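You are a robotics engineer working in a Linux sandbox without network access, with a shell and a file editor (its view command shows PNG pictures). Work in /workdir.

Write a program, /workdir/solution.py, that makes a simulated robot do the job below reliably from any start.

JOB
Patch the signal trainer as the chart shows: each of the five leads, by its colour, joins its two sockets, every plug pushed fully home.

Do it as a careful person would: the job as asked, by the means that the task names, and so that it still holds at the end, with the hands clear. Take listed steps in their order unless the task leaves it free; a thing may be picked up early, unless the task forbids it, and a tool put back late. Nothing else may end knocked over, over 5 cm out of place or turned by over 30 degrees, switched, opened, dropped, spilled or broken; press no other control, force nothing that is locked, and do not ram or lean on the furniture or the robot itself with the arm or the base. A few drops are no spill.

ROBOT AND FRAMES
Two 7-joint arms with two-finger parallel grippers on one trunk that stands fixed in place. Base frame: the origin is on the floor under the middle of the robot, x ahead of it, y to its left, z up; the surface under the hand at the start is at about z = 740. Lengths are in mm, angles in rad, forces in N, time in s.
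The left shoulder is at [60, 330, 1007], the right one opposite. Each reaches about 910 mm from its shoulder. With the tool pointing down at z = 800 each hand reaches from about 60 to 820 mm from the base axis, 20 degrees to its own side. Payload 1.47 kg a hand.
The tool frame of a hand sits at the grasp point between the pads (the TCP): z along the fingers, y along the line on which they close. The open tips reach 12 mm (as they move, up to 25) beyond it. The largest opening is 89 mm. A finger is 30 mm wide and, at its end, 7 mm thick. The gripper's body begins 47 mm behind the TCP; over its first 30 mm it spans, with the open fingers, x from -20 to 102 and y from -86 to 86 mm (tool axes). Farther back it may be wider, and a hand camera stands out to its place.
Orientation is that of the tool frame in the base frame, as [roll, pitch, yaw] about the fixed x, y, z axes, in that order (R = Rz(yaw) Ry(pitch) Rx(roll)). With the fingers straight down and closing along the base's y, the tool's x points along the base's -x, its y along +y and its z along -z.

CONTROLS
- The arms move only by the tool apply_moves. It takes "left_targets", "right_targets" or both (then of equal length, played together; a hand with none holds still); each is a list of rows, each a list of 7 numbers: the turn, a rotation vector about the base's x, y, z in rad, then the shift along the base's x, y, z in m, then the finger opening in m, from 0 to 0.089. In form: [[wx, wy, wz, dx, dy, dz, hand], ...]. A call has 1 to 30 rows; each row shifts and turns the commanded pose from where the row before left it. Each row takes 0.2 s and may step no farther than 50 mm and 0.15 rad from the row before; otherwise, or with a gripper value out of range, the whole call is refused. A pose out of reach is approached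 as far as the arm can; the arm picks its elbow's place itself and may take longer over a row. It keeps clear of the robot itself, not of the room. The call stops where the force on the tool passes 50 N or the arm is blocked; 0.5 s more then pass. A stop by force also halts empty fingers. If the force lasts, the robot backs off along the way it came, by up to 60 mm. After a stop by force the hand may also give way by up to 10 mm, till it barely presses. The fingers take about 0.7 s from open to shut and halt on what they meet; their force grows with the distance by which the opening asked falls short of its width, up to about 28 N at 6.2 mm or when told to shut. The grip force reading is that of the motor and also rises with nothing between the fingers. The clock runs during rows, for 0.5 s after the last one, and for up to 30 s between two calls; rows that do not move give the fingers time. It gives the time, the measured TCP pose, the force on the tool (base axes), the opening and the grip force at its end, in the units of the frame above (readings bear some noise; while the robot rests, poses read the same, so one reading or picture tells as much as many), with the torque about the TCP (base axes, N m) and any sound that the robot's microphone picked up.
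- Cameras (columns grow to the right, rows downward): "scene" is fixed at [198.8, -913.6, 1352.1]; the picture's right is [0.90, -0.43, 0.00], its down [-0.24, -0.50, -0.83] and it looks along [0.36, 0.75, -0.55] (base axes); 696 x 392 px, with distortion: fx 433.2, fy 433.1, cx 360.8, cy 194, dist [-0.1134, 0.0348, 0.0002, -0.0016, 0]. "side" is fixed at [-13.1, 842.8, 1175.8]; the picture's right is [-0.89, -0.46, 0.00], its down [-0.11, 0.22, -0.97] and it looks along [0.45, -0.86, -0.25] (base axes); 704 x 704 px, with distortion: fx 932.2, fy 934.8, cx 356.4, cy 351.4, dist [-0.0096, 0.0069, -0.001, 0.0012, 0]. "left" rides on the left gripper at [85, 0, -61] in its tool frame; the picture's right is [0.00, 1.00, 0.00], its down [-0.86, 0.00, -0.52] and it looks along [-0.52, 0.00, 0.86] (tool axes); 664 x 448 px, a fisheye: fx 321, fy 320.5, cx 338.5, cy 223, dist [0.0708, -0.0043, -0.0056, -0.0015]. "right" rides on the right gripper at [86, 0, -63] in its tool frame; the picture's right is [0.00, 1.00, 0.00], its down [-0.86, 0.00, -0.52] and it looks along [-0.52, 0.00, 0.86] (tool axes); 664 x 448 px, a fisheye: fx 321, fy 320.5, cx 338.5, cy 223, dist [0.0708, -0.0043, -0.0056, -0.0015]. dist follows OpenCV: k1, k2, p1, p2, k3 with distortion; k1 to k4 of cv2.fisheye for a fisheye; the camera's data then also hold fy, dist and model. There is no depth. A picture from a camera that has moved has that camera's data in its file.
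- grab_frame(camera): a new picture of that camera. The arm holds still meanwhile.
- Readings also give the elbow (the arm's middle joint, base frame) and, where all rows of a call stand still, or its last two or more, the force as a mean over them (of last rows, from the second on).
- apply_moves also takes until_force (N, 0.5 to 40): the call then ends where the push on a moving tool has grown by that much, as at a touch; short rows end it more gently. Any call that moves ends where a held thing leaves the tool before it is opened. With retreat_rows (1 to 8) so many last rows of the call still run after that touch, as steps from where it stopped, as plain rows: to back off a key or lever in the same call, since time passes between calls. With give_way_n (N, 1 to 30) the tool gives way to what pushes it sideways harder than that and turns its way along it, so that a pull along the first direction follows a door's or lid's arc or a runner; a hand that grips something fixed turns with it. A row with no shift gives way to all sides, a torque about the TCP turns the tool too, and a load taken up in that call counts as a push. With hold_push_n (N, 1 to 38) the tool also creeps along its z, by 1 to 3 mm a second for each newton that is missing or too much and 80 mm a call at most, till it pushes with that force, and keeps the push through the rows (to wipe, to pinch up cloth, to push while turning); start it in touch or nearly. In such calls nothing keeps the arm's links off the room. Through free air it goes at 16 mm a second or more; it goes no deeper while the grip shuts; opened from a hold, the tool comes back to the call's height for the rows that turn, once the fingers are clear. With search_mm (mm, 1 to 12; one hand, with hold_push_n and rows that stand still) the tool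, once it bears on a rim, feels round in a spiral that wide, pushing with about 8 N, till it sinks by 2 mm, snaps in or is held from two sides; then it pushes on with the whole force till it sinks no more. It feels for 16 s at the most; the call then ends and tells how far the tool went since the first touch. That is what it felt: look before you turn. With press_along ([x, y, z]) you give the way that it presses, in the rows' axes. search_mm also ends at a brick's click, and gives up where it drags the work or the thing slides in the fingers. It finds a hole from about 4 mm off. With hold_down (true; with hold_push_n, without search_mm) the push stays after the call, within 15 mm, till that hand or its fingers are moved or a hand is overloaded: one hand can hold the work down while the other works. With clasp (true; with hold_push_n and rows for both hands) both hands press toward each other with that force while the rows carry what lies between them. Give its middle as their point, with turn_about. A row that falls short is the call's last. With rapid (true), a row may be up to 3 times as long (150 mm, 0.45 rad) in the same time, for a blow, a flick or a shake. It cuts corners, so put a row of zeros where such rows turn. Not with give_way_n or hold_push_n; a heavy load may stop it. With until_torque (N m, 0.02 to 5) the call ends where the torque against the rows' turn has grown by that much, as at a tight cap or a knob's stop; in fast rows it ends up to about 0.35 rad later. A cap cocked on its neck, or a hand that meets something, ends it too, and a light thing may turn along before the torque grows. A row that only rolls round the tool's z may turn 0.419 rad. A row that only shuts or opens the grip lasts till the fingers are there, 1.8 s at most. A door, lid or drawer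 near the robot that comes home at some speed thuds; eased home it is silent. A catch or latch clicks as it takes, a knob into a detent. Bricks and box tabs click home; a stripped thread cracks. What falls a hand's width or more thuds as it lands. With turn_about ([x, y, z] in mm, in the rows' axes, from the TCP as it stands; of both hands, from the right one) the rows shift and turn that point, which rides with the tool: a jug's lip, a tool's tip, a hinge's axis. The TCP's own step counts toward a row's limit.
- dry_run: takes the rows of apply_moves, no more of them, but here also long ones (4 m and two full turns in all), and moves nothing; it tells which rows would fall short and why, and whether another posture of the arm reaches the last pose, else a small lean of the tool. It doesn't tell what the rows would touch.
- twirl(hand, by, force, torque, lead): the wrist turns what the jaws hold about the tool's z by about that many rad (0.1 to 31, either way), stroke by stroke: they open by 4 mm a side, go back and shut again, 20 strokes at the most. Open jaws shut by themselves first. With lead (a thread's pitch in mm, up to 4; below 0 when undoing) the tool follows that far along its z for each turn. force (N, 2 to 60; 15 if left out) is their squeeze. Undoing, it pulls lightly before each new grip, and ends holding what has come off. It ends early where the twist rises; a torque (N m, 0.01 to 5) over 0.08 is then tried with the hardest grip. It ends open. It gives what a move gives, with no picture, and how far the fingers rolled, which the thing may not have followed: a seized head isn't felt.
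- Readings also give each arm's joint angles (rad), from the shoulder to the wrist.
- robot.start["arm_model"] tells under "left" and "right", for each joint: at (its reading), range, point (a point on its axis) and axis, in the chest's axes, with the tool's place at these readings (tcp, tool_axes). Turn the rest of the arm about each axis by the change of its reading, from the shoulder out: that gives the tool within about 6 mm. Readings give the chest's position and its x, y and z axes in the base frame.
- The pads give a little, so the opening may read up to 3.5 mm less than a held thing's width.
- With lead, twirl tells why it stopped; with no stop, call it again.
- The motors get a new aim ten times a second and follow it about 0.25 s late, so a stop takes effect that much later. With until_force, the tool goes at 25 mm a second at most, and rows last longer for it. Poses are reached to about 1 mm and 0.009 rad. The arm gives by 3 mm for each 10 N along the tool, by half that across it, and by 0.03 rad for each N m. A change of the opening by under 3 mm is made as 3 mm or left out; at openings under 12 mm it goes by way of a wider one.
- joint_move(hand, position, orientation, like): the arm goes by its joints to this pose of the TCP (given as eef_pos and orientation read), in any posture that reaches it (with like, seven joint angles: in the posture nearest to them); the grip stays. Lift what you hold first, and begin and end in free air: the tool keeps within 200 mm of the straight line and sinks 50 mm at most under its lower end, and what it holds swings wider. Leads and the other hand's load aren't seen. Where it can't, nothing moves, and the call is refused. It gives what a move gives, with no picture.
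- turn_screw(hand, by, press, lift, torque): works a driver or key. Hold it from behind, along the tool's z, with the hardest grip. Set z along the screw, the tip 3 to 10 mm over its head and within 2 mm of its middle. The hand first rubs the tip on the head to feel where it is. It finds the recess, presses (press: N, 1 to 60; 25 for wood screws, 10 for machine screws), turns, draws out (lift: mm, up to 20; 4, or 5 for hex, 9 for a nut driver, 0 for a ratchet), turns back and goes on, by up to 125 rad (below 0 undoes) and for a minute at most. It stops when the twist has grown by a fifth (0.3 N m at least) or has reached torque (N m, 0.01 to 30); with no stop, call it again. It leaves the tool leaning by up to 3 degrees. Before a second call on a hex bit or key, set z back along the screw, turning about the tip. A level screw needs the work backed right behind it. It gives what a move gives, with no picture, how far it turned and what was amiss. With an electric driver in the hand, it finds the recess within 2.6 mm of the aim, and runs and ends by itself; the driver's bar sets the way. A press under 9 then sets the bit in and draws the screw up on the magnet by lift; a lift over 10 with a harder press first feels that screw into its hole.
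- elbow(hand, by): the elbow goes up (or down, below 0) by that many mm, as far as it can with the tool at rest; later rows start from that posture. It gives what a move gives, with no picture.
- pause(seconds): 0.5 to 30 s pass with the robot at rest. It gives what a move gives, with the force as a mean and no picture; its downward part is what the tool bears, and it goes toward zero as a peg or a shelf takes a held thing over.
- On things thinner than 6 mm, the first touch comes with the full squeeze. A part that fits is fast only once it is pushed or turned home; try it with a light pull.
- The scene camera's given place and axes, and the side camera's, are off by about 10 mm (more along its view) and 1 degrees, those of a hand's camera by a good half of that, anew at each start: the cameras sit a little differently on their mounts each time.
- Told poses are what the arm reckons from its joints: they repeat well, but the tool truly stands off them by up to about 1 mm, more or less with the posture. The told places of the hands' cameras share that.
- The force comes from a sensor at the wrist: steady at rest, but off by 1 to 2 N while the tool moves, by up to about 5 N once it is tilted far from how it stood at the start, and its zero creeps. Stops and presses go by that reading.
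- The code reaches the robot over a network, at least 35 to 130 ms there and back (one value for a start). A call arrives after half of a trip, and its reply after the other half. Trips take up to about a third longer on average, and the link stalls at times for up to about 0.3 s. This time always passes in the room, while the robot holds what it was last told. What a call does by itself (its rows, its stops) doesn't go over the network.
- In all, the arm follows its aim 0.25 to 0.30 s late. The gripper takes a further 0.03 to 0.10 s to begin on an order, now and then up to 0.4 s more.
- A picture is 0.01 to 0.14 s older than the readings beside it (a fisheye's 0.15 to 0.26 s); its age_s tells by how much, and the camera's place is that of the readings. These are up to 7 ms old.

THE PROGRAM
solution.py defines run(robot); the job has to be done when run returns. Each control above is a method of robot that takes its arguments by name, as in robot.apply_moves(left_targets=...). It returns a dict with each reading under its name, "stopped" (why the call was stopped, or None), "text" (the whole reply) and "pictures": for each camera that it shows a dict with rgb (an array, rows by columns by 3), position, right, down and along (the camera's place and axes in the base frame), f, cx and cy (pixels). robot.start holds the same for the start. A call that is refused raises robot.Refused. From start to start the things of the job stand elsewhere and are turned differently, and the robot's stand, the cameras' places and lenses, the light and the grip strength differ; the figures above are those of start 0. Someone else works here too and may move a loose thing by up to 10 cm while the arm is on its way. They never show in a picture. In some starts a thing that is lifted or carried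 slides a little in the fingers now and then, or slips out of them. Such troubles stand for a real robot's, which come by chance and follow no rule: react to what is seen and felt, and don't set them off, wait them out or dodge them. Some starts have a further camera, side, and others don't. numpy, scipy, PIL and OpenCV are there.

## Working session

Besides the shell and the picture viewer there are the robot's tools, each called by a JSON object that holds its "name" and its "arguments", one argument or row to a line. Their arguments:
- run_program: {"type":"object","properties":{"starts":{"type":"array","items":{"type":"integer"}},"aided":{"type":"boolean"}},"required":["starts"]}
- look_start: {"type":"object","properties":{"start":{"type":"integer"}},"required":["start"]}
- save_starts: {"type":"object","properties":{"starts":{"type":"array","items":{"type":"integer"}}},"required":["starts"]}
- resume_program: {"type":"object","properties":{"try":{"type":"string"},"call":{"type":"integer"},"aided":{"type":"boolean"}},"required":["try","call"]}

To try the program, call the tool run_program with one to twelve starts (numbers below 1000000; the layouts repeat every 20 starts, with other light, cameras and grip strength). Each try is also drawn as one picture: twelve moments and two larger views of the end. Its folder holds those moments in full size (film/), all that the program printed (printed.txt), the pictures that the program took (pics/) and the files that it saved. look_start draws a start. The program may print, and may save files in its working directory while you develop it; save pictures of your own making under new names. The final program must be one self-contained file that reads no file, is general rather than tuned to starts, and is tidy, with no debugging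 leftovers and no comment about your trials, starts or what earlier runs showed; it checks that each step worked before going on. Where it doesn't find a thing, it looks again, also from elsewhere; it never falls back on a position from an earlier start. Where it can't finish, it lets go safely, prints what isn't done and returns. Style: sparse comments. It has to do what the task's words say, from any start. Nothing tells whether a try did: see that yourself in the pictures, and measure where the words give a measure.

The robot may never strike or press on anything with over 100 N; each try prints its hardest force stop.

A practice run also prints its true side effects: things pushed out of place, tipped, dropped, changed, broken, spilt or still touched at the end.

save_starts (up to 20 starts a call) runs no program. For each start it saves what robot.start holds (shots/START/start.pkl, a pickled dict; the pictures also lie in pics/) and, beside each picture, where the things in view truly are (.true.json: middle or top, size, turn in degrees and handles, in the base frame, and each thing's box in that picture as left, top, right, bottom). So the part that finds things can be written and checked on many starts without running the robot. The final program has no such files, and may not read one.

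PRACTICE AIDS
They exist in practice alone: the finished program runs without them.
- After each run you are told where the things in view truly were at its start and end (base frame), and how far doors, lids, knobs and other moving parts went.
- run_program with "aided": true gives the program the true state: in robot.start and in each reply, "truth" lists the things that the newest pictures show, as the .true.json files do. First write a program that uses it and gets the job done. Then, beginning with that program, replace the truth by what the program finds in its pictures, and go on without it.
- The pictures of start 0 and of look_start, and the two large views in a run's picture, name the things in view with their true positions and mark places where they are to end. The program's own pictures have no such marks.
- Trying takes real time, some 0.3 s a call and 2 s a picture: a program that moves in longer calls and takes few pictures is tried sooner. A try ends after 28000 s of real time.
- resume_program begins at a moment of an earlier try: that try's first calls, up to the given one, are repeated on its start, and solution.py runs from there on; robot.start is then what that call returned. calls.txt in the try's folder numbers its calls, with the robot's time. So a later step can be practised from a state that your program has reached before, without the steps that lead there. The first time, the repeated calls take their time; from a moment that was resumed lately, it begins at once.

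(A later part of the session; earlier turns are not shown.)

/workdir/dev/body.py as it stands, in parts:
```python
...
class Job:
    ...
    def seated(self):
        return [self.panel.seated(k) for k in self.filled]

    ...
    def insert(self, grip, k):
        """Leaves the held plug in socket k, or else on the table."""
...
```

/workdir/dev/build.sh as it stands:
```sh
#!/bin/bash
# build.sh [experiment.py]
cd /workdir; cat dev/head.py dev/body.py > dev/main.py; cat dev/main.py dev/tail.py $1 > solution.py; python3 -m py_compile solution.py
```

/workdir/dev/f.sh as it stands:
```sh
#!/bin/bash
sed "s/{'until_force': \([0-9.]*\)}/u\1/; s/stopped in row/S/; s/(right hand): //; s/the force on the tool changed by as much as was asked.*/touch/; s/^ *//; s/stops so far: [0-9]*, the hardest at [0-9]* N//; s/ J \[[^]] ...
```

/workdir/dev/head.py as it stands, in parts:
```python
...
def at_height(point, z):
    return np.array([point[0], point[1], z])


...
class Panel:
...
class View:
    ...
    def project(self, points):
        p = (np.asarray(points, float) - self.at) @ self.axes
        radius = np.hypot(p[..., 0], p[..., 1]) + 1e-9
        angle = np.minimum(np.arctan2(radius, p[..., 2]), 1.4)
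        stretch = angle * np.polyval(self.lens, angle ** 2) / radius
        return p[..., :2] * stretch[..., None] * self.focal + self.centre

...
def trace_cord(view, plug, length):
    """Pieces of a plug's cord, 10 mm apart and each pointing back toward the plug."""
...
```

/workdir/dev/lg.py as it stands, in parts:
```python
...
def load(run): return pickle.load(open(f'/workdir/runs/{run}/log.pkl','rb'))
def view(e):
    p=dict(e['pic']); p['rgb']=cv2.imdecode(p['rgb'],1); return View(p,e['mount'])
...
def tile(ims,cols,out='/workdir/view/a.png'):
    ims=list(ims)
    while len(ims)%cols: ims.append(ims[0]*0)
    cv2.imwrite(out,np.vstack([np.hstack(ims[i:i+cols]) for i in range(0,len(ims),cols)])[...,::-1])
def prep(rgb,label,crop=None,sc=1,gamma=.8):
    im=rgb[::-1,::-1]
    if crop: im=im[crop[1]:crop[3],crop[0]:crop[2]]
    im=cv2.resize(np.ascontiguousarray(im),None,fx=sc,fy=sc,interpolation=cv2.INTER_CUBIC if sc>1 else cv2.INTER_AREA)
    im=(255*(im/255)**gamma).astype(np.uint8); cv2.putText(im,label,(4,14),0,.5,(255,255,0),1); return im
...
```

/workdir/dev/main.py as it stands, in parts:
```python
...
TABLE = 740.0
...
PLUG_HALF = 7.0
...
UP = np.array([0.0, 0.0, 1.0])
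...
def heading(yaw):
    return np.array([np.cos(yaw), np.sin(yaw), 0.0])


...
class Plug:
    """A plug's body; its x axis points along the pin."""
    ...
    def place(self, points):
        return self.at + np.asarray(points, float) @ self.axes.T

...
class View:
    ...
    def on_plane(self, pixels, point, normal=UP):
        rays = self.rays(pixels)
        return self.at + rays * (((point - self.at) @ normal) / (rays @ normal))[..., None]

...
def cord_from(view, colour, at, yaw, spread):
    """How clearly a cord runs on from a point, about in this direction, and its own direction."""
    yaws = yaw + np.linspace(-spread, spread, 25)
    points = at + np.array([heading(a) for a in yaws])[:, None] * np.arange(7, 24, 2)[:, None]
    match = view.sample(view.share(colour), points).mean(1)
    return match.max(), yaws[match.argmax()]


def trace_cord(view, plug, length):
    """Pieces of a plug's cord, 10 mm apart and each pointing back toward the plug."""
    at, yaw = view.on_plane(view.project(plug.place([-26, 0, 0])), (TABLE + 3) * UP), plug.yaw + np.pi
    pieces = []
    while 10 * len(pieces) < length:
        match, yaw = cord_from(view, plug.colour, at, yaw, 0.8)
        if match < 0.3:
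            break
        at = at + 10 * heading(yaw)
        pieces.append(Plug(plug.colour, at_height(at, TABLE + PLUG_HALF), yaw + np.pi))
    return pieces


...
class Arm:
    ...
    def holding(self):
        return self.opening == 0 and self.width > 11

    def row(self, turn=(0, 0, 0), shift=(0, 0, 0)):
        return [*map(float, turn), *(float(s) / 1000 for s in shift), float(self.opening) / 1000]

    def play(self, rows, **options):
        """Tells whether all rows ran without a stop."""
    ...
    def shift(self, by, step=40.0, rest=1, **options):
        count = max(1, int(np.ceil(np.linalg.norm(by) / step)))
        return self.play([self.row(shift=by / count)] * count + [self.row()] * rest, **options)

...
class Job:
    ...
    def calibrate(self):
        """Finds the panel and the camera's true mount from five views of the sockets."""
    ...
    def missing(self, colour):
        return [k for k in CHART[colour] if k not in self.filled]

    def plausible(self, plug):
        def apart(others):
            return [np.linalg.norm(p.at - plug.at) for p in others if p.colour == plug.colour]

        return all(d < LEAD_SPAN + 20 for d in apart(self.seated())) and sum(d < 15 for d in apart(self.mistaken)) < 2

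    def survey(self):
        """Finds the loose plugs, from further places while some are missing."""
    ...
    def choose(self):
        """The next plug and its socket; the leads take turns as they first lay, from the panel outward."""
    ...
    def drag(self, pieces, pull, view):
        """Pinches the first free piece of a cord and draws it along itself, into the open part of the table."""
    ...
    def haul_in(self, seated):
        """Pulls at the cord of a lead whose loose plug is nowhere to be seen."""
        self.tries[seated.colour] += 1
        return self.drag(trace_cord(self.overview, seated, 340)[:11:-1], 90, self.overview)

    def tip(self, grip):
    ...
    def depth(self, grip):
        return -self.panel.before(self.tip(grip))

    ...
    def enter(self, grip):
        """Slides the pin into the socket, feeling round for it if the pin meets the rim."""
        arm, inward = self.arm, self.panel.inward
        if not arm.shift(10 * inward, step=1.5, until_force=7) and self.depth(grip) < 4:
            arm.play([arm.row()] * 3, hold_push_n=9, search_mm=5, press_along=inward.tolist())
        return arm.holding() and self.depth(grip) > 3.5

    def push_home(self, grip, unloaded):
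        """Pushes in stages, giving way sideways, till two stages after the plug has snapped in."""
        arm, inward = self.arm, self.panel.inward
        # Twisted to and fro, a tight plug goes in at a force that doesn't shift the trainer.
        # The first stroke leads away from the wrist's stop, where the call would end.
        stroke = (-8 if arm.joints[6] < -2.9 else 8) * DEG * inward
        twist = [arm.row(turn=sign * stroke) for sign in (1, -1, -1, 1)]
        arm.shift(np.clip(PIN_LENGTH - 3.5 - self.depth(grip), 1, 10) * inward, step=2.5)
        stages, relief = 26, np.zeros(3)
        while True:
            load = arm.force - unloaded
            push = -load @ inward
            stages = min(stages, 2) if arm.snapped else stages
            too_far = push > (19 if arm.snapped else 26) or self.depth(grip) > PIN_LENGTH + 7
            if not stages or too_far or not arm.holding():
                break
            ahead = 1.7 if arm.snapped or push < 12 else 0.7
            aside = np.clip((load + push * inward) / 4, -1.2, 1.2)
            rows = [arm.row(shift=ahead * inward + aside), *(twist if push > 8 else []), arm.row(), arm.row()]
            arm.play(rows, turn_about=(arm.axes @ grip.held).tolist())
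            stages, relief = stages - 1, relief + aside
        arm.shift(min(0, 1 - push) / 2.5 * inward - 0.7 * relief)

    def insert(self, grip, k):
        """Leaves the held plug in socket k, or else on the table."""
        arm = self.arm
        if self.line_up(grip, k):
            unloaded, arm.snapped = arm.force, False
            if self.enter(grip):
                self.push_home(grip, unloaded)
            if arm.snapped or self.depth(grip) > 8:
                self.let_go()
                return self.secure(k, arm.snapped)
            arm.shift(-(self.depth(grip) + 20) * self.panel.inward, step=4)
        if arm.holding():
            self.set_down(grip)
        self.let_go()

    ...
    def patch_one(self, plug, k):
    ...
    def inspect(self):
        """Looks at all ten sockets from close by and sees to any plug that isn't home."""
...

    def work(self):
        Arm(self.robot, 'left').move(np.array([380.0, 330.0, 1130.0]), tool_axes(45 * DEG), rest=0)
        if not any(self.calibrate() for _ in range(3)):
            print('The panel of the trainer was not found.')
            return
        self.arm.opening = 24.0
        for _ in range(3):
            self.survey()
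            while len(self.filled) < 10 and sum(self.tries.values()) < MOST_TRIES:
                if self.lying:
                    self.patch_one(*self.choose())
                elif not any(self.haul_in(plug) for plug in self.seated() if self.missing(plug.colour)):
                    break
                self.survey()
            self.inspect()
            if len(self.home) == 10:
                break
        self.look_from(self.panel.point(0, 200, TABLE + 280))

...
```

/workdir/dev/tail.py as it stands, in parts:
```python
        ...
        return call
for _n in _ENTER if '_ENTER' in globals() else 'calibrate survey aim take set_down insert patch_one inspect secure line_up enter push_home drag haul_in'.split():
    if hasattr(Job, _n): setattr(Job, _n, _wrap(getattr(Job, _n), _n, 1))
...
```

```bash
cd /workdir; grep -n "" runs/040_start21059/log.txt | sed -n '/#174 /,/#215 /p' | cut -d: -f2- | dev/f.sh 150 | head -70; grep -n "haul_in\|> drag\|< drag\|END" runs/040_start21059/log.txt | cut -c1-140 | head -20; cat dev/lg.py; grep "PIC" runs/040_start21059/log.txt | tail -25 | tr -s ' ' | tr '\n' ';'
```

```text
#174 t364 r n3 [548.4 -81.2 787. ] F [-0.3  0.5 -0.1] w 24.3  
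#175 t368 r n3 [551.1 -80.8 895.3] F [-0.6  0.4  0.1] w 24.3 u6 
> secure  2 False
#176 t369 r n2 [550.4 -80.5 894.3] F [-0.5  0.4  0.1] w 24.3  
#177 PIC 28 secure
< track_panel = [0, 2, 3, 4, 5, 6, 7, 8, 9, 1, 10, 11] [ 583.  -200.1  786. ] 6.44  
< standing_proud 2 = None  
> take  Grip(sq=True,turn=0,lean=4,w=24.0,z=805.6,held=None)
#178 t371 r n3 [542.2 -81.6 885.2] F [-0.7  0.6  0. ] w 24.3  
#179 t374 r n3 [546.3 -80.9 821.7] F [-0.5  0.3  0. ] w 24.3 u6 
#180 t375 r n1 [545.2 -80.8 821.1] F [-0.8  0.3  0. ] w 24.3 u6 
#181 t377 r n8 [547.9 -81.1 805.7] F [-0.3  0.5  0.3] w 24.3 u2.5 
#182 t379 r n3 [547.9 -81.2 805.7] F [-0.3  0.5  0.3] w 0.0  
< take = False Grip(sq=True,turn=0,lean=4,w=24.0,z=805.6,held=[-7.5  0.  20.3]) 
#183 t380 r n3 [547.9 -81.2 805.7] F [-0.3  0.5  0.3] w 24.0  
#184 t384 r n2 [542.8 -82.5 885.9] F [-0.6  0.5  0.3] w 24.0 u6 
< secure = None  
< insert = None  
< patch_one = None  
> survey 
#185 t386 r n8 [ 458.3 -214.1 1039.7] F [-1.1  0.2  0.6] w 24.0  
#186 PIC 29 survey
< track_panel = [0, 2, 5, 6, 9, 10, 11, 3] [ 582.1 -199.8  786. ] 6.37  
#187 t389 r n7 [414.8 -47.2 959.8] F [-0.3  0.7  0.3] w 24.0  
#188 PIC 30 survey
< track_panel = [3, 4, 5, 6, 7, 8, 9, 10, 2, 11] [ 583.1 -200.1  786. ] 6.36  
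#189 t393 r n11 [ 452.2 -385.9  959.5] F [-0.4  0.2  0.3] w 24.0  
#190 PIC 31 survey
< track_panel = [3, 4, 5, 6, 7, 8, 9, 1, 2] [ 582.  -198.8  786. ] 6.65  
#191 t396 r n8 [ 323.4 -228.5  940.5] F [-0.9  0.8  0.3] w 24.0  
#192 PIC 32 survey
< track_panel = [4, 5, 6, 11] [ 583.  -199.6  786. ] 6.48  
< survey = None [white[306.2 -26.9 747. ]@93/0.98, white[ 333.6 -400.   747. ]@-85/0.98, green[428.4 -35.1 747. ]@90/0.96, green[ 427.  -405.7  747. ]
< choose = [red[505.8  13.6 747. ]@63/0.95, 1]  
> patch_one  red[505.8  13.6 747. ]@63/0.95 1
> aim  red[505.8  13.6 747. ]@63/0.95
< plan = Grip(sq=False,turn=0,lean=13,w=22,z=769.3,held=None)  
#193 t401 r n12 [475.4  16.4 885.2] F [-0.4  0.6  0. ] w 20.8  
#194 PIC 33 aim
< plan = Grip(sq=True,turn=0,lean=6,w=24,z=768.1,held=None)  
#195 t402 r n4 [488.6   2.8 886.2] F [-0.7  0.7  0.2] w 24.0  
#196 PIC 34 aim
< plan = Grip(sq=True,turn=0,lean=6,w=20,z=768.0,held=None)  
< aim = [red[505.9  13.4 747. ]@63/0.98, Grip(sq=True,turn=0,lean=6,w=20,z=768.0,held=None)]  
> take  Grip(sq=True,turn=0,lean=6,w=20,z=768.0,held=None)
#197 t404 r n3 [489.4   1.5 883.6] F [-0.6  0.8  0.1] w 20.0  
#198 t408 r n4 [498.5   5.4 784.3] F [-0.5  0.3  0. ] w 20.0 u6 
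#199 t409 r n1 [498.7   5.1 784.5] F [-0.7  0.3  0.2] w 20.0 u6 
#200 t412 r n8 [500.    5.7 767.7] F [-0.4  0.6  0.6] w 20.0 u2.5 S 8 touch
#201 t413 r n2 [500.    5.5 768.5] F [-0.3  0.4  0.2] w 20.0  
#202 t414 r n3 [500.    5.5 768.5] F [-0.4  0.2  0.3] w 14.9  
< take = True Grip(sq=True,turn=0,lean=6,w=20,z=768.0,held=[-8.1 -0.  22. ]) 
#203 t417 r n2 [494.2   3.7 830.1] F [-0.5  0.5  0. ] w 14.9 u6 
#204 t420 r n2 [498.  -31.  884.6] F [-0.6  0.2  0. ] w 14.9 u6 
> insert  Grip(sq=True,turn=0,lean=6,w=20,z=768.0,held=[-8.1 -0.  22. ]) 1
> line_up  Grip(sq=True,turn=0,lean=6,w=20,z=768.0,held=[-8.1 -0.  22. ]) 1
#205 t423 r n10 [505.  -49.4 884.5] F [-0.8  0.2 -0.1] w 14.9 u6 
#206 PIC 35 line_up
#207 t427 r n5 [505.4 -50.5 807.6] F [-0.7  0.6 -0.1] w 14.9 u6 
#208 PIC 36 line_up
< track_panel = [5, 6, 7, 1, 3, 4] [ 583.3 -200.   786. ] 6.33  
< find_droop = [0.00, 0.00]  
#209 t430 r n4 [519.9 -48.9 807.6] F [-0.6  0.5  0.3] w 14.9 u6 
#210 PIC 37 line_up
< track_panel = [4, 5, 6, 0, 1, 2, 3] [ 583.1 -200.1  786. ] 6.23  
#211 t431 r n2 [525.3 -47.9 807.5] F [-0.6  0.3  0.4] w 14.9  
#212 t432 r n2 [524.2 -47.3 807.6] F [-0.6  0.6  0.1] w 14.9  
#213 t433 r n2 [524.7 -48.7 807.4] F [-0.3  0.4  0. ] w 14.9  
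< line_up = True  
> enter  Grip(sq=True,turn=0,lean=6,w=20,z=768.0,held=[-8.1  0.  22. ])
815: > haul_in  blue[ 580.2 -288.   786. ]@6/0.00
816:   > drag  [] 90 
817:   < drag = False  
818: < haul_in = False  
857: > haul_in  blue[ 579.8 -288.4  786. ]@7/0.00
858:   > drag  [] 90 
859:   < drag = False  
860: < haul_in = False  
899: > haul_in  blue[ 579.9 -288.2  786. ]@6/0.00
900:   > drag  [] 90 
901:   < drag = False  
902: < haul_in = False  
929: END {1, 4, 5, 6, 7, 8, 9, 10, 11} {'red': 2, 'blue': 7, 'yellow': 2, 'green': 2, 'white': 2}
import sys,pickle; sys.path.insert(0,'/workdir/dev')
from main import *
import main
np.set_printoptions(precision=1,suppress=True,legacy='1.25',linewidth=200)
def load(run): return pickle.load(open(f'/workdir/runs/{run}/log.pkl','rb'))
def view(e):
    p=dict(e['pic']); p['rgb']=cv2.imdecode(p['rgb'],1); return View(p,e['mount'])
def things(e,name):
    t=e['truth']; t=t['things'] if isinstance(t,dict) else (t or [])
    return [np.array(x['centre']) for x in t if x['name']==name]
def tile(ims,cols,out='/workdir/view/a.png'):
    ims=list(ims)
    while len(ims)%cols: ims.append(ims[0]*0)
    cv2.imwrite(out,np.vstack([np.hstack(ims[i:i+cols]) for i in range(0,len(ims),cols)])[...,::-1])
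def prep(rgb,label,crop=None,sc=1,gamma=.8):
    im=rgb[::-1,::-1]
    if crop: im=im[crop[1]:crop[3],crop[0]:crop[2]]
    im=cv2.resize(np.ascontiguousarray(im),None,fx=sc,fy=sc,interpolation=cv2.INTER_CUBIC if sc>1 else cv2.INTER_AREA)
    im=(255*(im/255)**gamma).astype(np.uint8); cv2.putText(im,label,(4,14),0,.5,(255,255,0),1); return im
if __name__=='__main__':
    # lg.py cols scale crop|- run:i,j,k ...
    cols,sc=int(sys.argv[1]),float(sys.argv[2]); crop=None if sys.argv[3]=='-' else list(map(int,sys.argv[3].split(','))); ims=[]
    for a in sys.argv[4:]:
        run,ids=a.split(':'); L=load(run)
        ids=[i for i,e in enumerate(L) if e['tag']==ids] if ids[0].isalpha() else map(int,ids.split(','))
        ims+=[prep(cv2.imdecode(L[i]['pic']['rgb'],1),f"{run[-2:]} {i} {L[i]['tag']} #{L[i]['call']}",crop,sc) for i in ids]
    tile(ims,cols)
 #472 PIC 93 survey; #475 PIC 94 survey; #477 PIC 95 survey; #479 PIC 96 survey; #481 PIC 97 inspect; #483 PIC 98 inspect; #485 PIC 99 inspect; #487 PIC 100 inspect; #489 PIC 101 survey; #491 PIC 102 survey; #493 PIC 103 survey; #495 PIC 104 survey; #497 PIC 105 inspect; #499 PIC 106 inspect; #501 PIC 107 inspect; #503 PIC 108 inspect; #505 PIC 109 survey; #507 PIC 110 survey; #509 PIC 111 survey; #511 PIC 112 survey; #513 PIC 113 inspect; #515 PIC 114 inspect; #517 PIC 115 inspect; #519 PIC 116 inspect; #521 PIC 117 work;
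```

```bash
cd /workdir; python3 dev/lg.py 2 1.4 130,60,560,400 040_start21059:29,30,105,106
```

```text
(no output)
```

View /workdir/view/a.png

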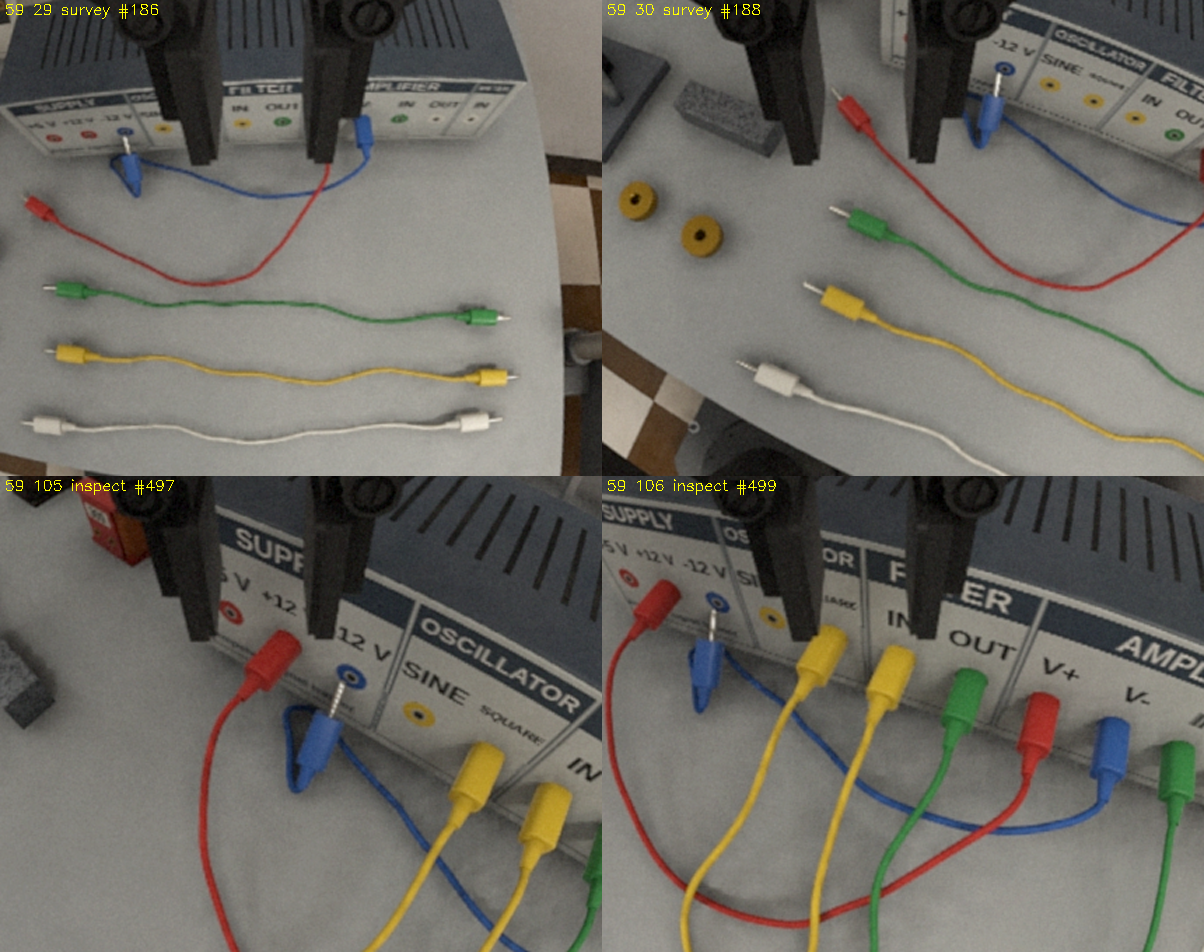

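```bash
cd /workdir; cp dev/body.py dev/body_040.py; cp dev/head.py dev/head_040.py; cat > dev/t_haul.py <<'E'
import sys; sys.path.insert(0,'/workdir/dev')
from lg import *
L=load('040_start21059'); ims=[]
for i in (29,93,101):
    e=L[i]; v=view(e); pan=Panel(*e['panel']); s=pan.seated(8)
    tr=trace_cord(v,s,340); print(i,e['tag'],len(tr))
    im=v.rgb.copy()
    for p in tr: cv2.circle(im,tuple(v.project(at_height(p.at,743)).astype(int)),2,(255,0,255),-1)
    ims.append(prep(im,str(i),(130,60,560,300),1.4))
tile(ims,2)
E
python3 dev/t_haul.py
```

```text
29 survey 4
93 survey 4
101 survey 5
```

View /workdir/view/a.png

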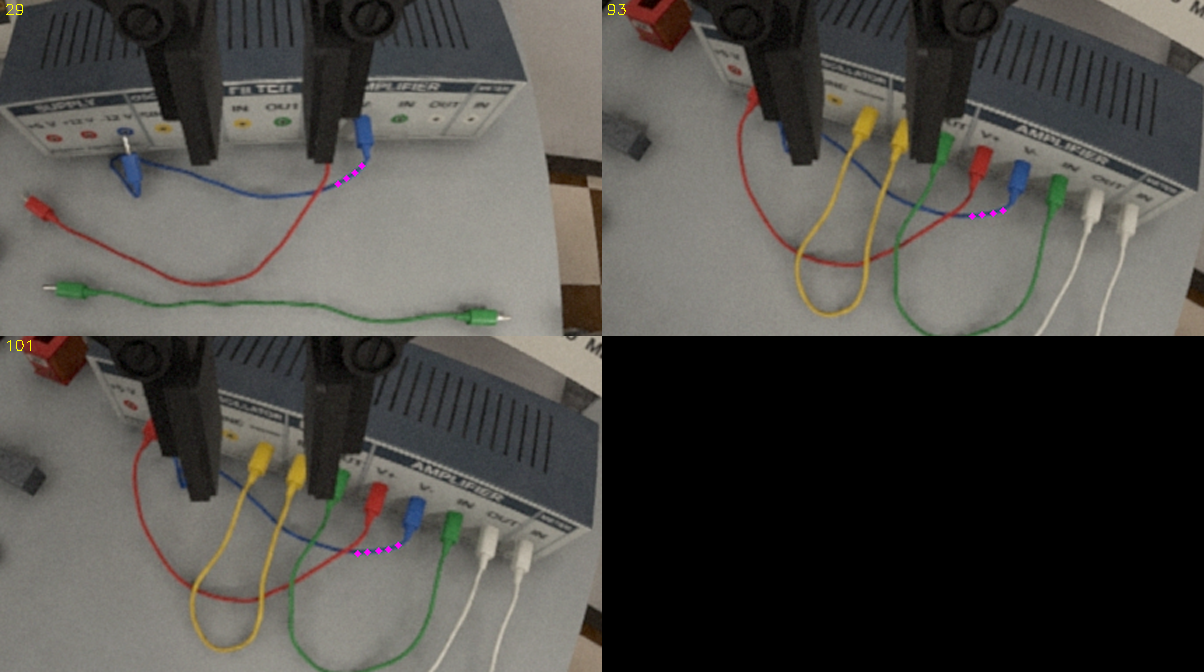

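```bash
cd /workdir; cat > dev/t_haul.py <<'E'
import sys; sys.path.insert(0,'/workdir/dev')
from lg import *
def trace(view, plug, length):
    at, yaw = view.on_plane(view.project(plug.place([-26, 0, 0])), (TABLE + 3) * UP), plug.yaw + np.pi
    pieces = []; ms=[]
    while 10 * len(pieces) < length:
        match, yaw = cord_from(view, plug.colour, at, yaw, 0.8); ms.append(round(float(match),2))
        if match < 0.1:
            break
        at = at + 10 * heading(yaw)
        pieces.append(Plug(plug.colour, at_height(at, TABLE + PLUG_HALF), yaw + np.pi))
    print(ms)
    return pieces
L=load('040_start21059'); ims=[]
for i in (29,93,101,109):
    e=L[i]; v=view(e); pan=Panel(*e['panel']); im=v.rgb.copy()
    for k in sorted(e['filled']):
        if k in (1,4,6,10): continue
        tr=trace(v,pan.seated(k),340); print(i,k,len(tr))
        for p in tr: cv2.circle(im,tuple(v.project(at_height(p.at,743)).astype(int)),1,(255,0,255),-1)
    ims.append(prep(im,str(i),(130,60,560,400),1.4))
tile(ims,2)
E
python3 dev/t_haul.py | cut -c1-220
```

```text
[0.76, 0.73, 0.86, 0.87, 0.84, 0.81, 0.81, 0.83, 0.77, 0.81, 0.85, 0.81, 0.64, 0.69, 0.84, 0.89, 0.84, 0.82, 0.74, 0.64, 0.65, 0.68, 0.71, 0.71, 0.66, 0.66, 0.7, 0.74, 0.78, 0.79, 0.77, 0.83, 0.94, 1.0]
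29 7 34
[0.89, 0.86, 0.83, 0.69, 0.25, 0.27, 0.73, 0.81, 0.86, 0.87, 0.84, 0.81, 0.82, 0.79, 0.84, 0.82, 0.8, 0.68, 0.64, 0.81, 0.85, 0.91, 1.0, 1.0, 0.96, 0.5, 0.17, 0.0]
29 8 27
[1.0, 0.99, 0.96, 0.96, 0.99, 0.97, 0.99, 0.99, 1.0, 1.0, 0.94, 0.88, 0.78, 0.62, 0.77, 0.58, 0.51, 0.72, 0.8, 0.77, 0.83, 0.91, 0.88, 0.86, 0.93, 0.94, 0.94, 0.91, 0.87, 0.9, 0.94, 0.97, 0.98, 1.0]
93 5 34
[0.76, 0.9, 0.9, 0.9, 0.86, 0.86, 0.76, 0.4, 0.46, 0.92, 0.5, 0.49, 0.71, 0.79, 0.89, 0.86, 0.57, 0.48, 0.79, 0.7, 0.68, 0.8, 0.78, 0.78, 0.8, 0.73, 0.73, 0.75, 0.73, 0.73, 0.74, 0.77, 0.79, 0.79]
93 7 34
[0.88, 0.89, 0.91, 0.74, 0.27, 0.25, 0.76, 0.63, 0.55, 0.77, 0.59, 0.24, 0.42, 0.6, 0.73, 0.54, 0.24, 0.57, 0.73, 0.55, 0.13, 0.0]
93 8 21
[0.92, 0.92, 0.94, 0.92, 0.9, 0.95, 0.92, 0.86, 0.78, 0.72, 0.66, 0.77, 0.92, 0.87, 0.8, 0.62, 0.57, 0.54, 0.63, 0.73, 0.67, 0.68, 0.96, 1.0, 0.98, 0.92, 0.89, 0.89, 0.91, 1.0, 1.0, 1.0, 0.96, 1.0]
93 9 34
[1.0, 1.0, 1.0, 1.0, 1.0, 1.0, 1.0, 1.0, 1.0, 0.99, 0.99, 0.99, 0.99, 1.0, 0.86, 0.71, 0.65, 0.5, 0.59, 0.9, 0.84, 0.93, 1.0, 1.0, 1.0, 1.0, 1.0, 1.0, 1.0, 1.0, 1.0, 1.0, 1.0, 1.0]
93 11 34
[0.99, 0.98, 0.97, 0.98, 0.97, 0.98, 1.0, 1.0, 1.0, 1.0, 0.98, 0.93, 0.78, 0.58, 0.63, 0.54, 0.5, 0.73, 0.8, 0.81, 0.91, 0.91, 0.96, 0.9, 0.93, 0.94, 0.91, 0.89, 0.88, 0.92, 0.95, 0.97, 0.99, 1.0]
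101 5 34
[0.83, 0.89, 0.89, 0.94, 0.9, 0.88, 0.91, 0.54, 0.5, 0.9, 0.54, 0.43, 0.65, 0.77, 0.87, 0.83, 0.58, 0.5, 0.9, 0.83, 0.77, 0.78, 0.78, 0.83, 0.85, 0.77, 0.71, 0.77, 0.88, 0.86, 0.86, 0.85, 0.83, 0.82]
101 7 34
[0.88, 0.85, 0.9, 0.79, 0.33, 0.19, 0.57, 0.53, 0.54, 0.83, 0.62, 0.23, 0.55, 0.8, 0.87, 0.55, 0.25, 0.58, 0.75, 0.42, 0.02]
101 8 20
[0.88, 0.91, 0.94, 0.94, 0.92, 0.9, 0.9, 0.92, 0.87, 0.78, 0.76, 0.84, 0.85, 0.92, 0.9, 0.69, 0.64, 0.52, 0.69, 0.77, 0.61, 0.66, 0.81, 0.98, 0.97, 0.92, 0.79, 0.86, 0.89, 0.99, 0.99, 0.97, 0.95, 0.99]
101 9 34
[1.0, 1.0, 1.0, 1.0, 1.0, 1.0, 1.0, 1.0, 1.0, 1.0, 0.99, 0.99, 1.0, 0.97, 0.9, 0.76, 0.52, 0.54, 0.65, 0.92, 0.79, 0.96, 1.0, 1.0, 1.0, 1.0, 1.0, 1.0, 1.0, 1.0, 1.0, 1.0, 1.0, 1.0]
101 11 34
[0.99, 1.0, 0.97, 0.97, 0.97, 0.97, 0.97, 0.98, 1.0, 0.98, 0.96, 0.9, 0.77, 0.63, 0.69, 0.56, 0.52, 0.7, 0.86, 0.85, 0.84, 0.87, 0.9, 0.9, 0.97, 0.97, 0.94, 0.92, 0.91, 0.92, 0.98, 0.98, 0.98, 1.0]
109 5 34
[0.75, 0.83, 0.86, 0.89, 0.87, 0.86, 0.89, 0.49, 0.51, 0.95, 0.54, 0.51, 0.75, 0.73, 0.87, 0.88, 0.55, 0.5, 0.82, 0.73, 0.72, 0.69, 0.76, 0.78, 0.81, 0.78, 0.77, 0.76, 0.8, 0.85, 0.81, 0.77, 0.78, 0.79]
109 7 34
[0.89, 0.93, 0.92, 0.88, 0.39, 0.26, 0.66, 0.53, 0.59, 0.9, 0.66, 0.23, 0.49, 0.72, 0.77, 0.49, 0.21, 0.57, 0.71, 0.41, 0.03]
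109 8 20
[0.94, 0.92, 0.94, 0.95, 0.91, 0.93, 0.9, 0.86, 0.8, 0.76, 0.74, 0.87, 0.92, 0.87, 0.85, 0.66, 0.64, 0.53, 0.65, 0.78, 0.65, 0.61, 0.86, 1.0, 0.95, 0.92, 0.75, 0.87, 0.94, 0.98, 0.99, 0.98, 0.98, 1.0]
109 9 34
[0.98, 1.0, 1.0, 1.0, 1.0, 1.0, 1.0, 1.0, 1.0, 1.0, 0.99, 1.0, 1.0, 0.98, 0.95, 0.69, 0.61, 0.5, 0.55, 0.81, 0.7, 0.94, 1.0, 1.0, 1.0, 1.0, 1.0, 1.0, 1.0, 1.0, 1.0, 1.0, 1.0, 1.0]
109 11 34
```

View /workdir/view/a.png

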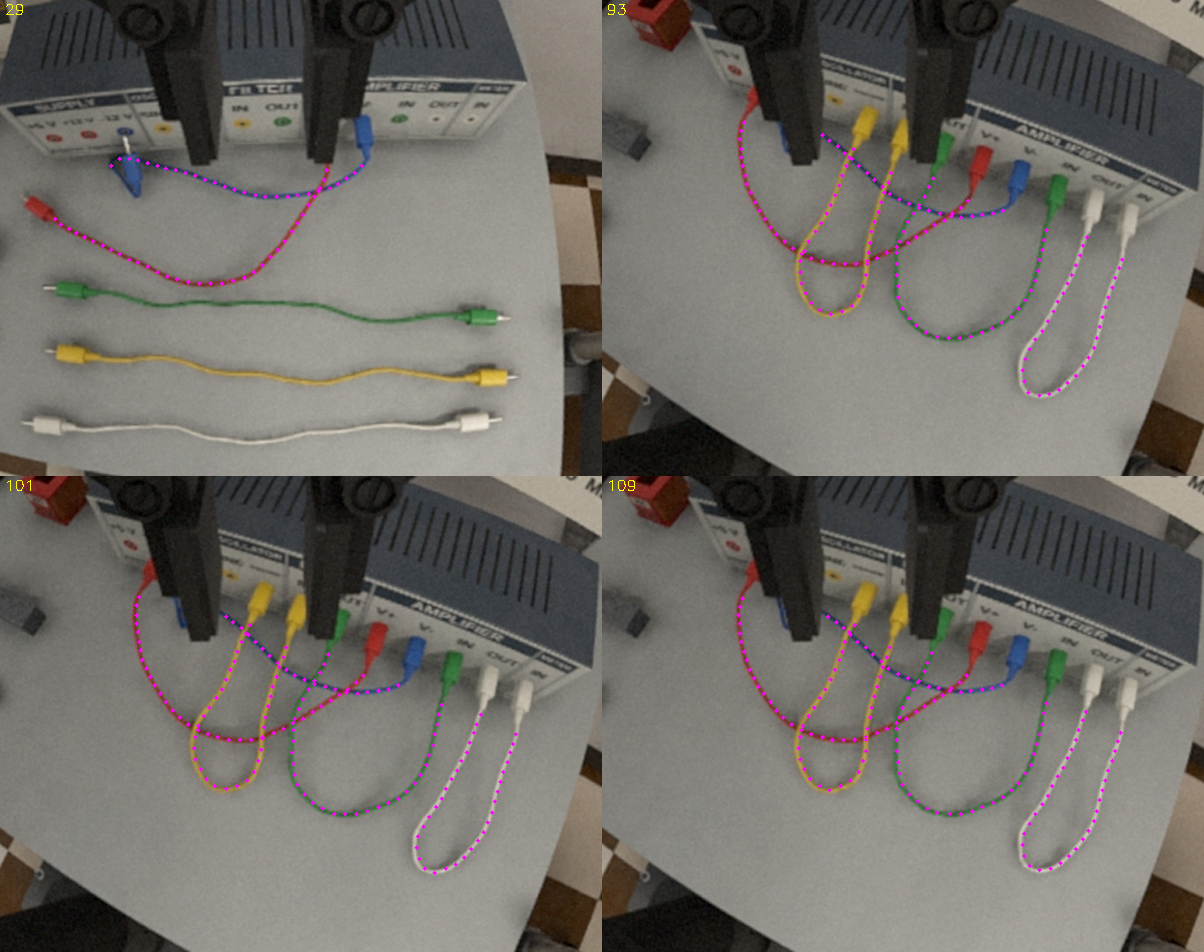

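```bash
cd /workdir; python3 - <<'E'
h=open('dev/head.py').read(); b=open('dev/body.py').read()
def rep(s,a,c):
    assert s.count(a)==1,a
    return s.replace(a,c)
h=rep(h,"        if match < 0.3:\n            break\n        at = at + 10","        if match < 0.15:\n            break\n        at = at + 10")
b=rep(b,'''        arm, inward = self.arm, self.panel.inward
        if not arm.shift(10 * inward, step=1.5, until_force=7) and self.depth(grip) < 4:
            arm.play([arm.row()] * 3, hold_push_n=9, search_mm=5, press_along=inward.tolist())
        return arm.holding() and self.depth(grip) > 3.5
''','''        arm, inward, aimed = self.arm, self.panel.inward, self.arm.at[2]
        if not arm.shift(10 * inward, step=1.5, until_force=7) and self.depth(grip) < 4:
            arm.play([arm.row()] * 3, hold_push_n=9, search_mm=5, press_along=inward.tolist())
            if abs(aimed - arm.at[2]) > 4 and 2 < self.depth(grip) < 8:
                return self.lever(grip, aimed)
        return arm.holding() and self.depth(grip) > 3.5

    def lever(self, grip, aimed):
        """A plug that is tilted in the fingers jams in the socket's mouth; this prises it level till it slides in."""
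        arm, jammed, way = self.arm, self.depth(grip), np.sign(aimed - self.arm.at[2])
        for _ in range(14):
            rows = [arm.row(shift=2 * way * UP)] + [arm.row()] * 3
            arm.play(rows, hold_push_n=12, press_along=self.panel.inward.tolist())
            if arm.snapped or self.depth(grip) > jammed + 5:
                return arm.holding()
            if not arm.holding() or (arm.at[2] - aimed) * way > 7:
                break
        return False
''')
b=rep(b,'''            aside = np.clip((load + push * inward) / 4, -1.2, 1.2)
''','''            aside = np.clip((load + push * inward) / 4, -1.2, 1.2)
            aside *= np.linalg.norm(relief + aside) < 6
''')
b=rep(b,'''            if arm.snapped or self.depth(grip) > 8:
''','''            if arm.snapped or self.depth(grip) > 8 and self.sticks():
''')
b=rep(b,'''    def insert(self, grip, k):
''','''    def sticks(self):
        """Whether the plug stays behind under a light pull."""
        arm = self.arm
        return not (arm.holding() and arm.shift(-8 * self.panel.inward, step=1, until_force=4))

    def insert(self, grip, k):
''')
b=rep(b,'''    def plausible(self, plug):
''','''    def lost(self):
        """The plugged-in ends of the leads whose loose plug is nowhere to be seen."""
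        in_sight = {p.colour for p in self.lying}
        return [p for p in self.seated() if self.missing(p.colour) and p.colour not in in_sight]

    def plausible(self, plug):
''')
b=rep(b,'''        """Pulls at the cord of a lead whose loose plug is nowhere to be seen."""
        self.tries[seated.colour] += 1
        return self.drag(trace_cord(self.overview, seated, 340)[:11:-1], 90, self.overview)
''','''        """Draws a lead's lost plug into the open, if possible before other cords are laid over it."""
        if self.lying and self.tries[seated.colour] > 7:
            return False
        pulled = self.drag(trace_cord(self.overview, seated, 340)[:9:-1], 90, self.overview)
        self.tries[seated.colour] += pulled
        return pulled
''')
b=rep(b,'''    def work(self):
''','''    def patch_all(self):
        self.survey()
        while len(self.filled) < 10 and sum(self.tries.values()) < MOST_TRIES:
            if not any(self.haul_in(plug) for plug in self.lost()):
                if not self.lying:
                    return
                self.patch_one(*self.choose())
            self.survey()

    def work(self):
''')
b=rep(b,'''            self.survey()
            while len(self.filled) < 10 and sum(self.tries.values()) < MOST_TRIES:
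                if self.lying:
                    self.patch_one(*self.choose())
                elif not any(self.haul_in(plug) for plug in self.seated() if self.missing(plug.colour)):
                    break
                self.survey()
            self.inspect()
''','''            self.patch_all()
            self.inspect()
''')
open('dev/head.py','w').write(h); open('dev/body.py','w').write(b)
t=open('dev/tail.py').read()
t=t.replace("push_home drag haul_in'","push_home drag haul_in lever sticks'")
open('dev/tail.py','w').write(t)
E
cat > dev/x_rest.py <<'E'

def _experiment(j):
    global MOST_TRIES
    MOST_TRIES = 4
    j.calibrate(); j.arm.opening = 24.0; j.filled = {7, 8}; j.home = {7, 8}
    _c = j.choose
    j.choose = lambda: next(((p, 2) for p in j.lying if p.colour == 'blue'), None) or _c()
    j.survey()
    while 2 not in j.filled and j.tries['blue'] < 5 and j.tries['red'] < 1:
        if not any(j.haul_in(p) for p in j.lost()): j.patch_one(*j.choose())
        j.survey()
E
dev/build.sh dev/x_rest.py; awk 'length>120' dev/main.py
```

```text
(no output)
```

{"name": "resume_program", "arguments": {
  "try": "040_start21059",
  "call": 128
}}

```text
start 21059: the program ran to its end; ended at 278 s after 15 calls; force stops 0; side effects: none; picture: runs/043_start21059/film.png
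truly, at the start (base frame, mm): red patch lead middle [511.0, -122.0, 743.0]; red patch plug middle [516.0, 66.0, 747.0], turned -5.0 degrees; red patch plug middle [505.0, -310.0, 747.0], turned 178.0 degrees; blue patch lead middle [520.0, -265.0, 743.0]; blue patch plug middle [525.0, -77.0, 747.0], turned -173.0 degrees; blue patch plug middle [516.0, -453.0, 747.0], turned -10.0 degrees; yellow patch lead middle [373.0, -230.0, 743.0]; yellow patch plug middle [373.0, -42.0, 747.0], turned -19.0 degrees; yellow patch plug middle [373.0, -418.0, 747.0], turned -165.0 degrees; green patch lead middle [428.0, -221.0, 743.0]; green patch plug middle [430.0, -33.0, 747.0], turned 179.0 degrees; green patch plug middle [427.0, -409.0, 747.0], turned 5.0 degrees; white patch lead middle [321.0, -213.0, 743.0]; white patch plug middle [306.0, -26.0, 747.0], turned 9.0 degrees; white patch plug middle [334.0, -401.0, 747.0], turned 178.0 degrees; brass thumb nut middle [369.0, 68.0, 747.0], turned -90.0 degrees
truly, at the end (base frame, mm): red patch lead middle [477.0, -153.0, 756.0]; red patch plug middle [507.0, 16.0, 747.0], turned -9.0 degrees; red patch plug middle [576.0, -256.0, 786.0], turned 108.0 degrees; blue patch lead middle [468.0, -187.0, 758.0]; blue patch plug middle [486.0, -102.0, 749.0], turned -14.0 degrees; blue patch plug middle [581.0, -290.0, 786.0], turned -163.0 degrees; yellow patch lead middle [373.0, -230.0, 743.0]; yellow patch plug middle [373.0, -42.0, 747.0], turned -19.0 degrees; yellow patch plug middle [373.0, -418.0, 747.0], turned -165.0 degrees; green patch lead middle [428.0, -221.0, 743.0]; green patch plug middle [430.0, -33.0, 747.0], turned 164.0 degrees; green patch plug middle [427.0, -409.0, 747.0], turned 7.0 degrees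; white patch lead middle [321.0, -213.0, 743.0]; white patch plug middle [306.0, -26.0, 747.0], turned 9.0 degrees; white patch plug middle [334.0, -401.0, 747.0], turned 178.0 degrees; signal trainer middle [634.0, -195.0, 795.0], turned -83.0 degrees
EXCEPTION n_place = len(find_labels(view, self.panel, self.labels)) >= 3
                   ~~~~~~~~~~~^^^^^^^^^^^^^^^^^^^^^^^^^^^^^^^
  File "solution.py", line 321, in find_labels
    for k, label in labels.items():
                    ^^^^^^^^^^^^
AttributeError: 'NoneType' object has no attribute 'items'

2 [0, 0, 0, 0, 0]
```

```bash
cd /workdir; cat runs/043_start21059/log.txt | dev/f.sh 170 | head -30;  python3 dev/lg.py 3 0.6 - 043_start21059:0,1,2,3,4,5
```

```text
> calibrate 
#1 t260 r n2 [ 455.7 -219.3 1040. ] F [-0.2  0.6  0.2] w 24.3  
#2 PIC 0 spot_panel
#3 t261 r n6 [ 460.  -275.6  960.3] F [ 0.2  0.3 -0.1] w 24.3  
#4 PIC 1 calibrate
#5 t263 r n6 [ 505.7 -310.   859.9] F [-0.1  0.6  0. ] w 24.3  
#6 PIC 2 calibrate
#7 t265 r n6 [ 493.5 -230.7  859.9] F [-0.3  0.9  0.1] w 24.3  
#8 PIC 3 calibrate
#9 t269 r n9 [ 494.9 -230.7  860.3] F [-0.6  0.5  0.1] w 24.3  
#10 PIC 4 calibrate
#11 t272 r n10 [ 485.1 -383.6  900.3] F [-0.6  0.2  0.1] w 24.3  
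#12 PIC 5 calibrate
< calibrate = False [ 580.2 -198.   786. ] 8.25 [0. 0. 0.] 
> survey 
#13 t275 r n12 [ 456.6 -215.  1039.3] F [-0.7  0.8  0.1] w 24.3  
#14 PIC 6 survey
#15 t278 r n0 [ 456.9 -214.6 1039.5] F [-0.6  0.7  0. ] w 24.3 {'hand': 'right'} 
Traceback (most recent call last):
File "solution.py", line 1195, in run
try: (_experiment if '_experiment' in globals() else Job.work)(j)
~~~~~~~~~~~~~~~~~~~~~~~~~~~~~~~~~~~~~~~~~~~~~~~~~~~~~~~~~^^^
File "solution.py", line 1205, in _experiment
j.survey()
~~~~~~~~^^
File "solution.py", line 1154, in g
try: r = f(*a, **k)
~^^^^^^^^^
File "solution.py", line 750, in survey
self.panel = self.shifted(view) or self.panel
```

View /workdir/view/a.png

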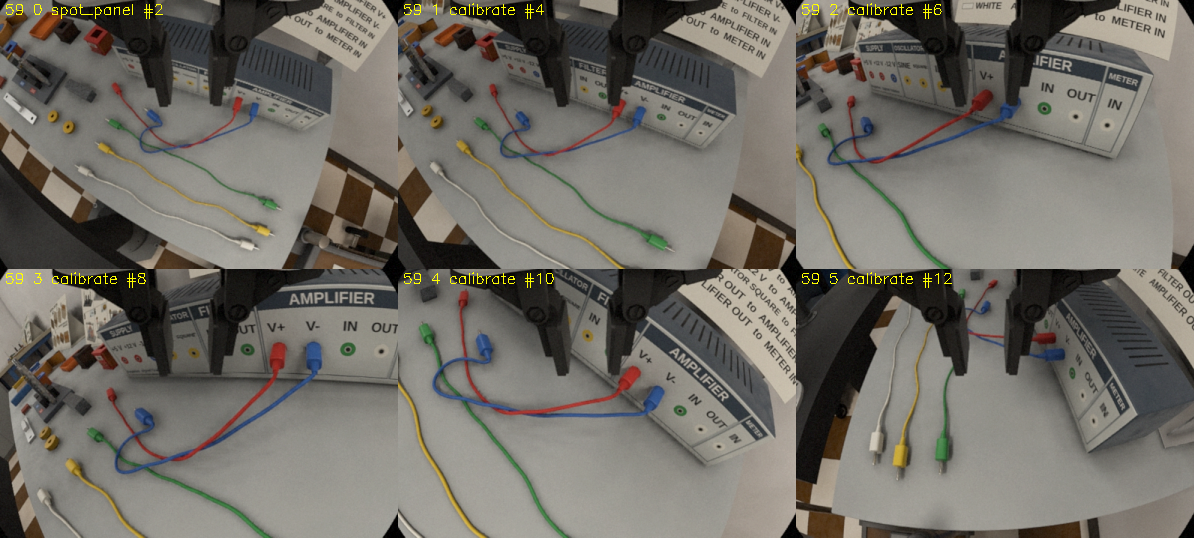

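```bash
cd /workdir; sed -i 's/    j.calibrate(); j.arm.opening/    j.arm.opening = 89.0; any(j.calibrate() for _ in range(3)); j.arm.opening/' dev/x_rest.py; dev/build.sh dev/x_rest.py
```

```text
(no output)
```

{"name": "resume_program", "arguments": {
  "try": "040_start21059",
  "call": 128
}}

```text
start 21059: the program ran to its end; ended at 585 s after 143 calls; force stops 0; side effects: none; picture: runs/044_start21059/film.png
truly, at the start (base frame, mm): red patch lead middle [511.0, -122.0, 743.0]; red patch plug middle [516.0, 66.0, 747.0], turned -5.0 degrees; red patch plug middle [505.0, -310.0, 747.0], turned 178.0 degrees; blue patch lead middle [520.0, -265.0, 743.0]; blue patch plug middle [525.0, -77.0, 747.0], turned -173.0 degrees; blue patch plug middle [516.0, -453.0, 747.0], turned -10.0 degrees; yellow patch lead middle [373.0, -230.0, 743.0]; yellow patch plug middle [373.0, -42.0, 747.0], turned -19.0 degrees; yellow patch plug middle [373.0, -418.0, 747.0], turned -165.0 degrees; green patch lead middle [428.0, -221.0, 743.0]; green patch plug middle [430.0, -33.0, 747.0], turned 179.0 degrees; green patch plug middle [427.0, -409.0, 747.0], turned 5.0 degrees; white patch lead middle [321.0, -213.0, 743.0]; white patch plug middle [306.0, -26.0, 747.0], turned 9.0 degrees; white patch plug middle [334.0, -401.0, 747.0], turned 178.0 degrees; brass thumb nut middle [369.0, 68.0, 747.0], turned -90.0 degrees
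truly, at the end (base frame, mm): red patch lead middle [461.0, -151.0, 768.0]; red patch plug middle [469.0, 17.0, 748.0], turned -125.0 degrees; red patch plug middle [576.0, -256.0, 786.0], turned 103.0 degrees; blue patch lead middle [460.0, -183.0, 771.0]; blue patch plug middle [407.0, -117.0, 749.0], turned -66.0 degrees; blue patch plug middle [581.0, -290.0, 786.0], turned 106.0 degrees; yellow patch lead middle [372.0, -230.0, 743.0]; yellow patch plug middle [373.0, -42.0, 747.0], turned 20.0 degrees; yellow patch plug middle [373.0, -418.0, 747.0], turned 163.0 degrees; green patch lead middle [428.0, -221.0, 743.0]; green patch plug middle [430.0, -33.0, 747.0], turned 76.0 degrees; green patch plug middle [427.0, -409.0, 747.0], turned 57.0 degrees; white patch lead middle [321.0, -213.0, 743.0]; white patch plug middle [306.0, -26.0, 747.0], turned 9.0 degrees; white patch plug middle [334.0, -401.0, 747.0], turned 178.0 degrees; signal trainer middle [634.0, -195.0, 795.0], turned -83.0 degrees
2 [1, 4, 0, 0, 0]
```

{"name": "resume_program", "arguments": {
  "try": "040_start21059",
  "call": 185
}}

```text
start 21059: the program ran to its end; ended at 466 s after 44 calls; force stops 0; side effects: none; picture: runs/045_start21059/film.png
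truly, at the start (base frame, mm): red patch lead middle [511.0, -122.0, 743.0]; red patch plug middle [516.0, 66.0, 747.0], turned -5.0 degrees; red patch plug middle [505.0, -310.0, 747.0], turned 178.0 degrees; blue patch lead middle [520.0, -265.0, 743.0]; blue patch plug middle [525.0, -77.0, 747.0], turned -173.0 degrees; blue patch plug middle [516.0, -453.0, 747.0], turned -10.0 degrees; yellow patch lead middle [373.0, -230.0, 743.0]; yellow patch plug middle [373.0, -42.0, 747.0], turned -19.0 degrees; yellow patch plug middle [373.0, -418.0, 747.0], turned -165.0 degrees; green patch lead middle [428.0, -221.0, 743.0]; green patch plug middle [430.0, -33.0, 747.0], turned 179.0 degrees; green patch plug middle [427.0, -409.0, 747.0], turned 5.0 degrees; white patch lead middle [321.0, -213.0, 743.0]; white patch plug middle [306.0, -26.0, 747.0], turned 9.0 degrees; white patch plug middle [334.0, -401.0, 747.0], turned 178.0 degrees; brass thumb nut middle [369.0, 68.0, 747.0], turned -90.0 degrees
truly, at the end (base frame, mm): red patch lead middle [461.0, -146.0, 766.0]; red patch plug middle [475.0, 16.0, 749.0], turned -134.0 degrees; red patch plug middle [579.0, -253.0, 786.0], turned 103.0 degrees; blue patch lead middle [540.0, -157.0, 757.0]; blue patch plug middle [548.0, -81.0, 763.0], turned -71.0 degrees; blue patch plug middle [583.0, -288.0, 786.0], turned 106.0 degrees; yellow patch lead middle [373.0, -230.0, 743.0]; yellow patch plug middle [373.0, -42.0, 747.0], turned -19.0 degrees; yellow patch plug middle [373.0, -418.0, 747.0], turned -165.0 degrees; green patch lead middle [428.0, -221.0, 743.0]; green patch plug middle [430.0, -33.0, 747.0], turned 144.0 degrees; green patch plug middle [427.0, -409.0, 747.0], turned 8.0 degrees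; white patch lead middle [321.0, -213.0, 743.0]; white patch plug middle [306.0, -26.0, 747.0], turned 9.0 degrees; white patch plug middle [334.0, -401.0, 747.0], turned 178.0 degrees; signal trainer middle [638.0, -194.0, 795.0], turned -84.0 degrees
2 [1, 0, 0, 0, 0]
```

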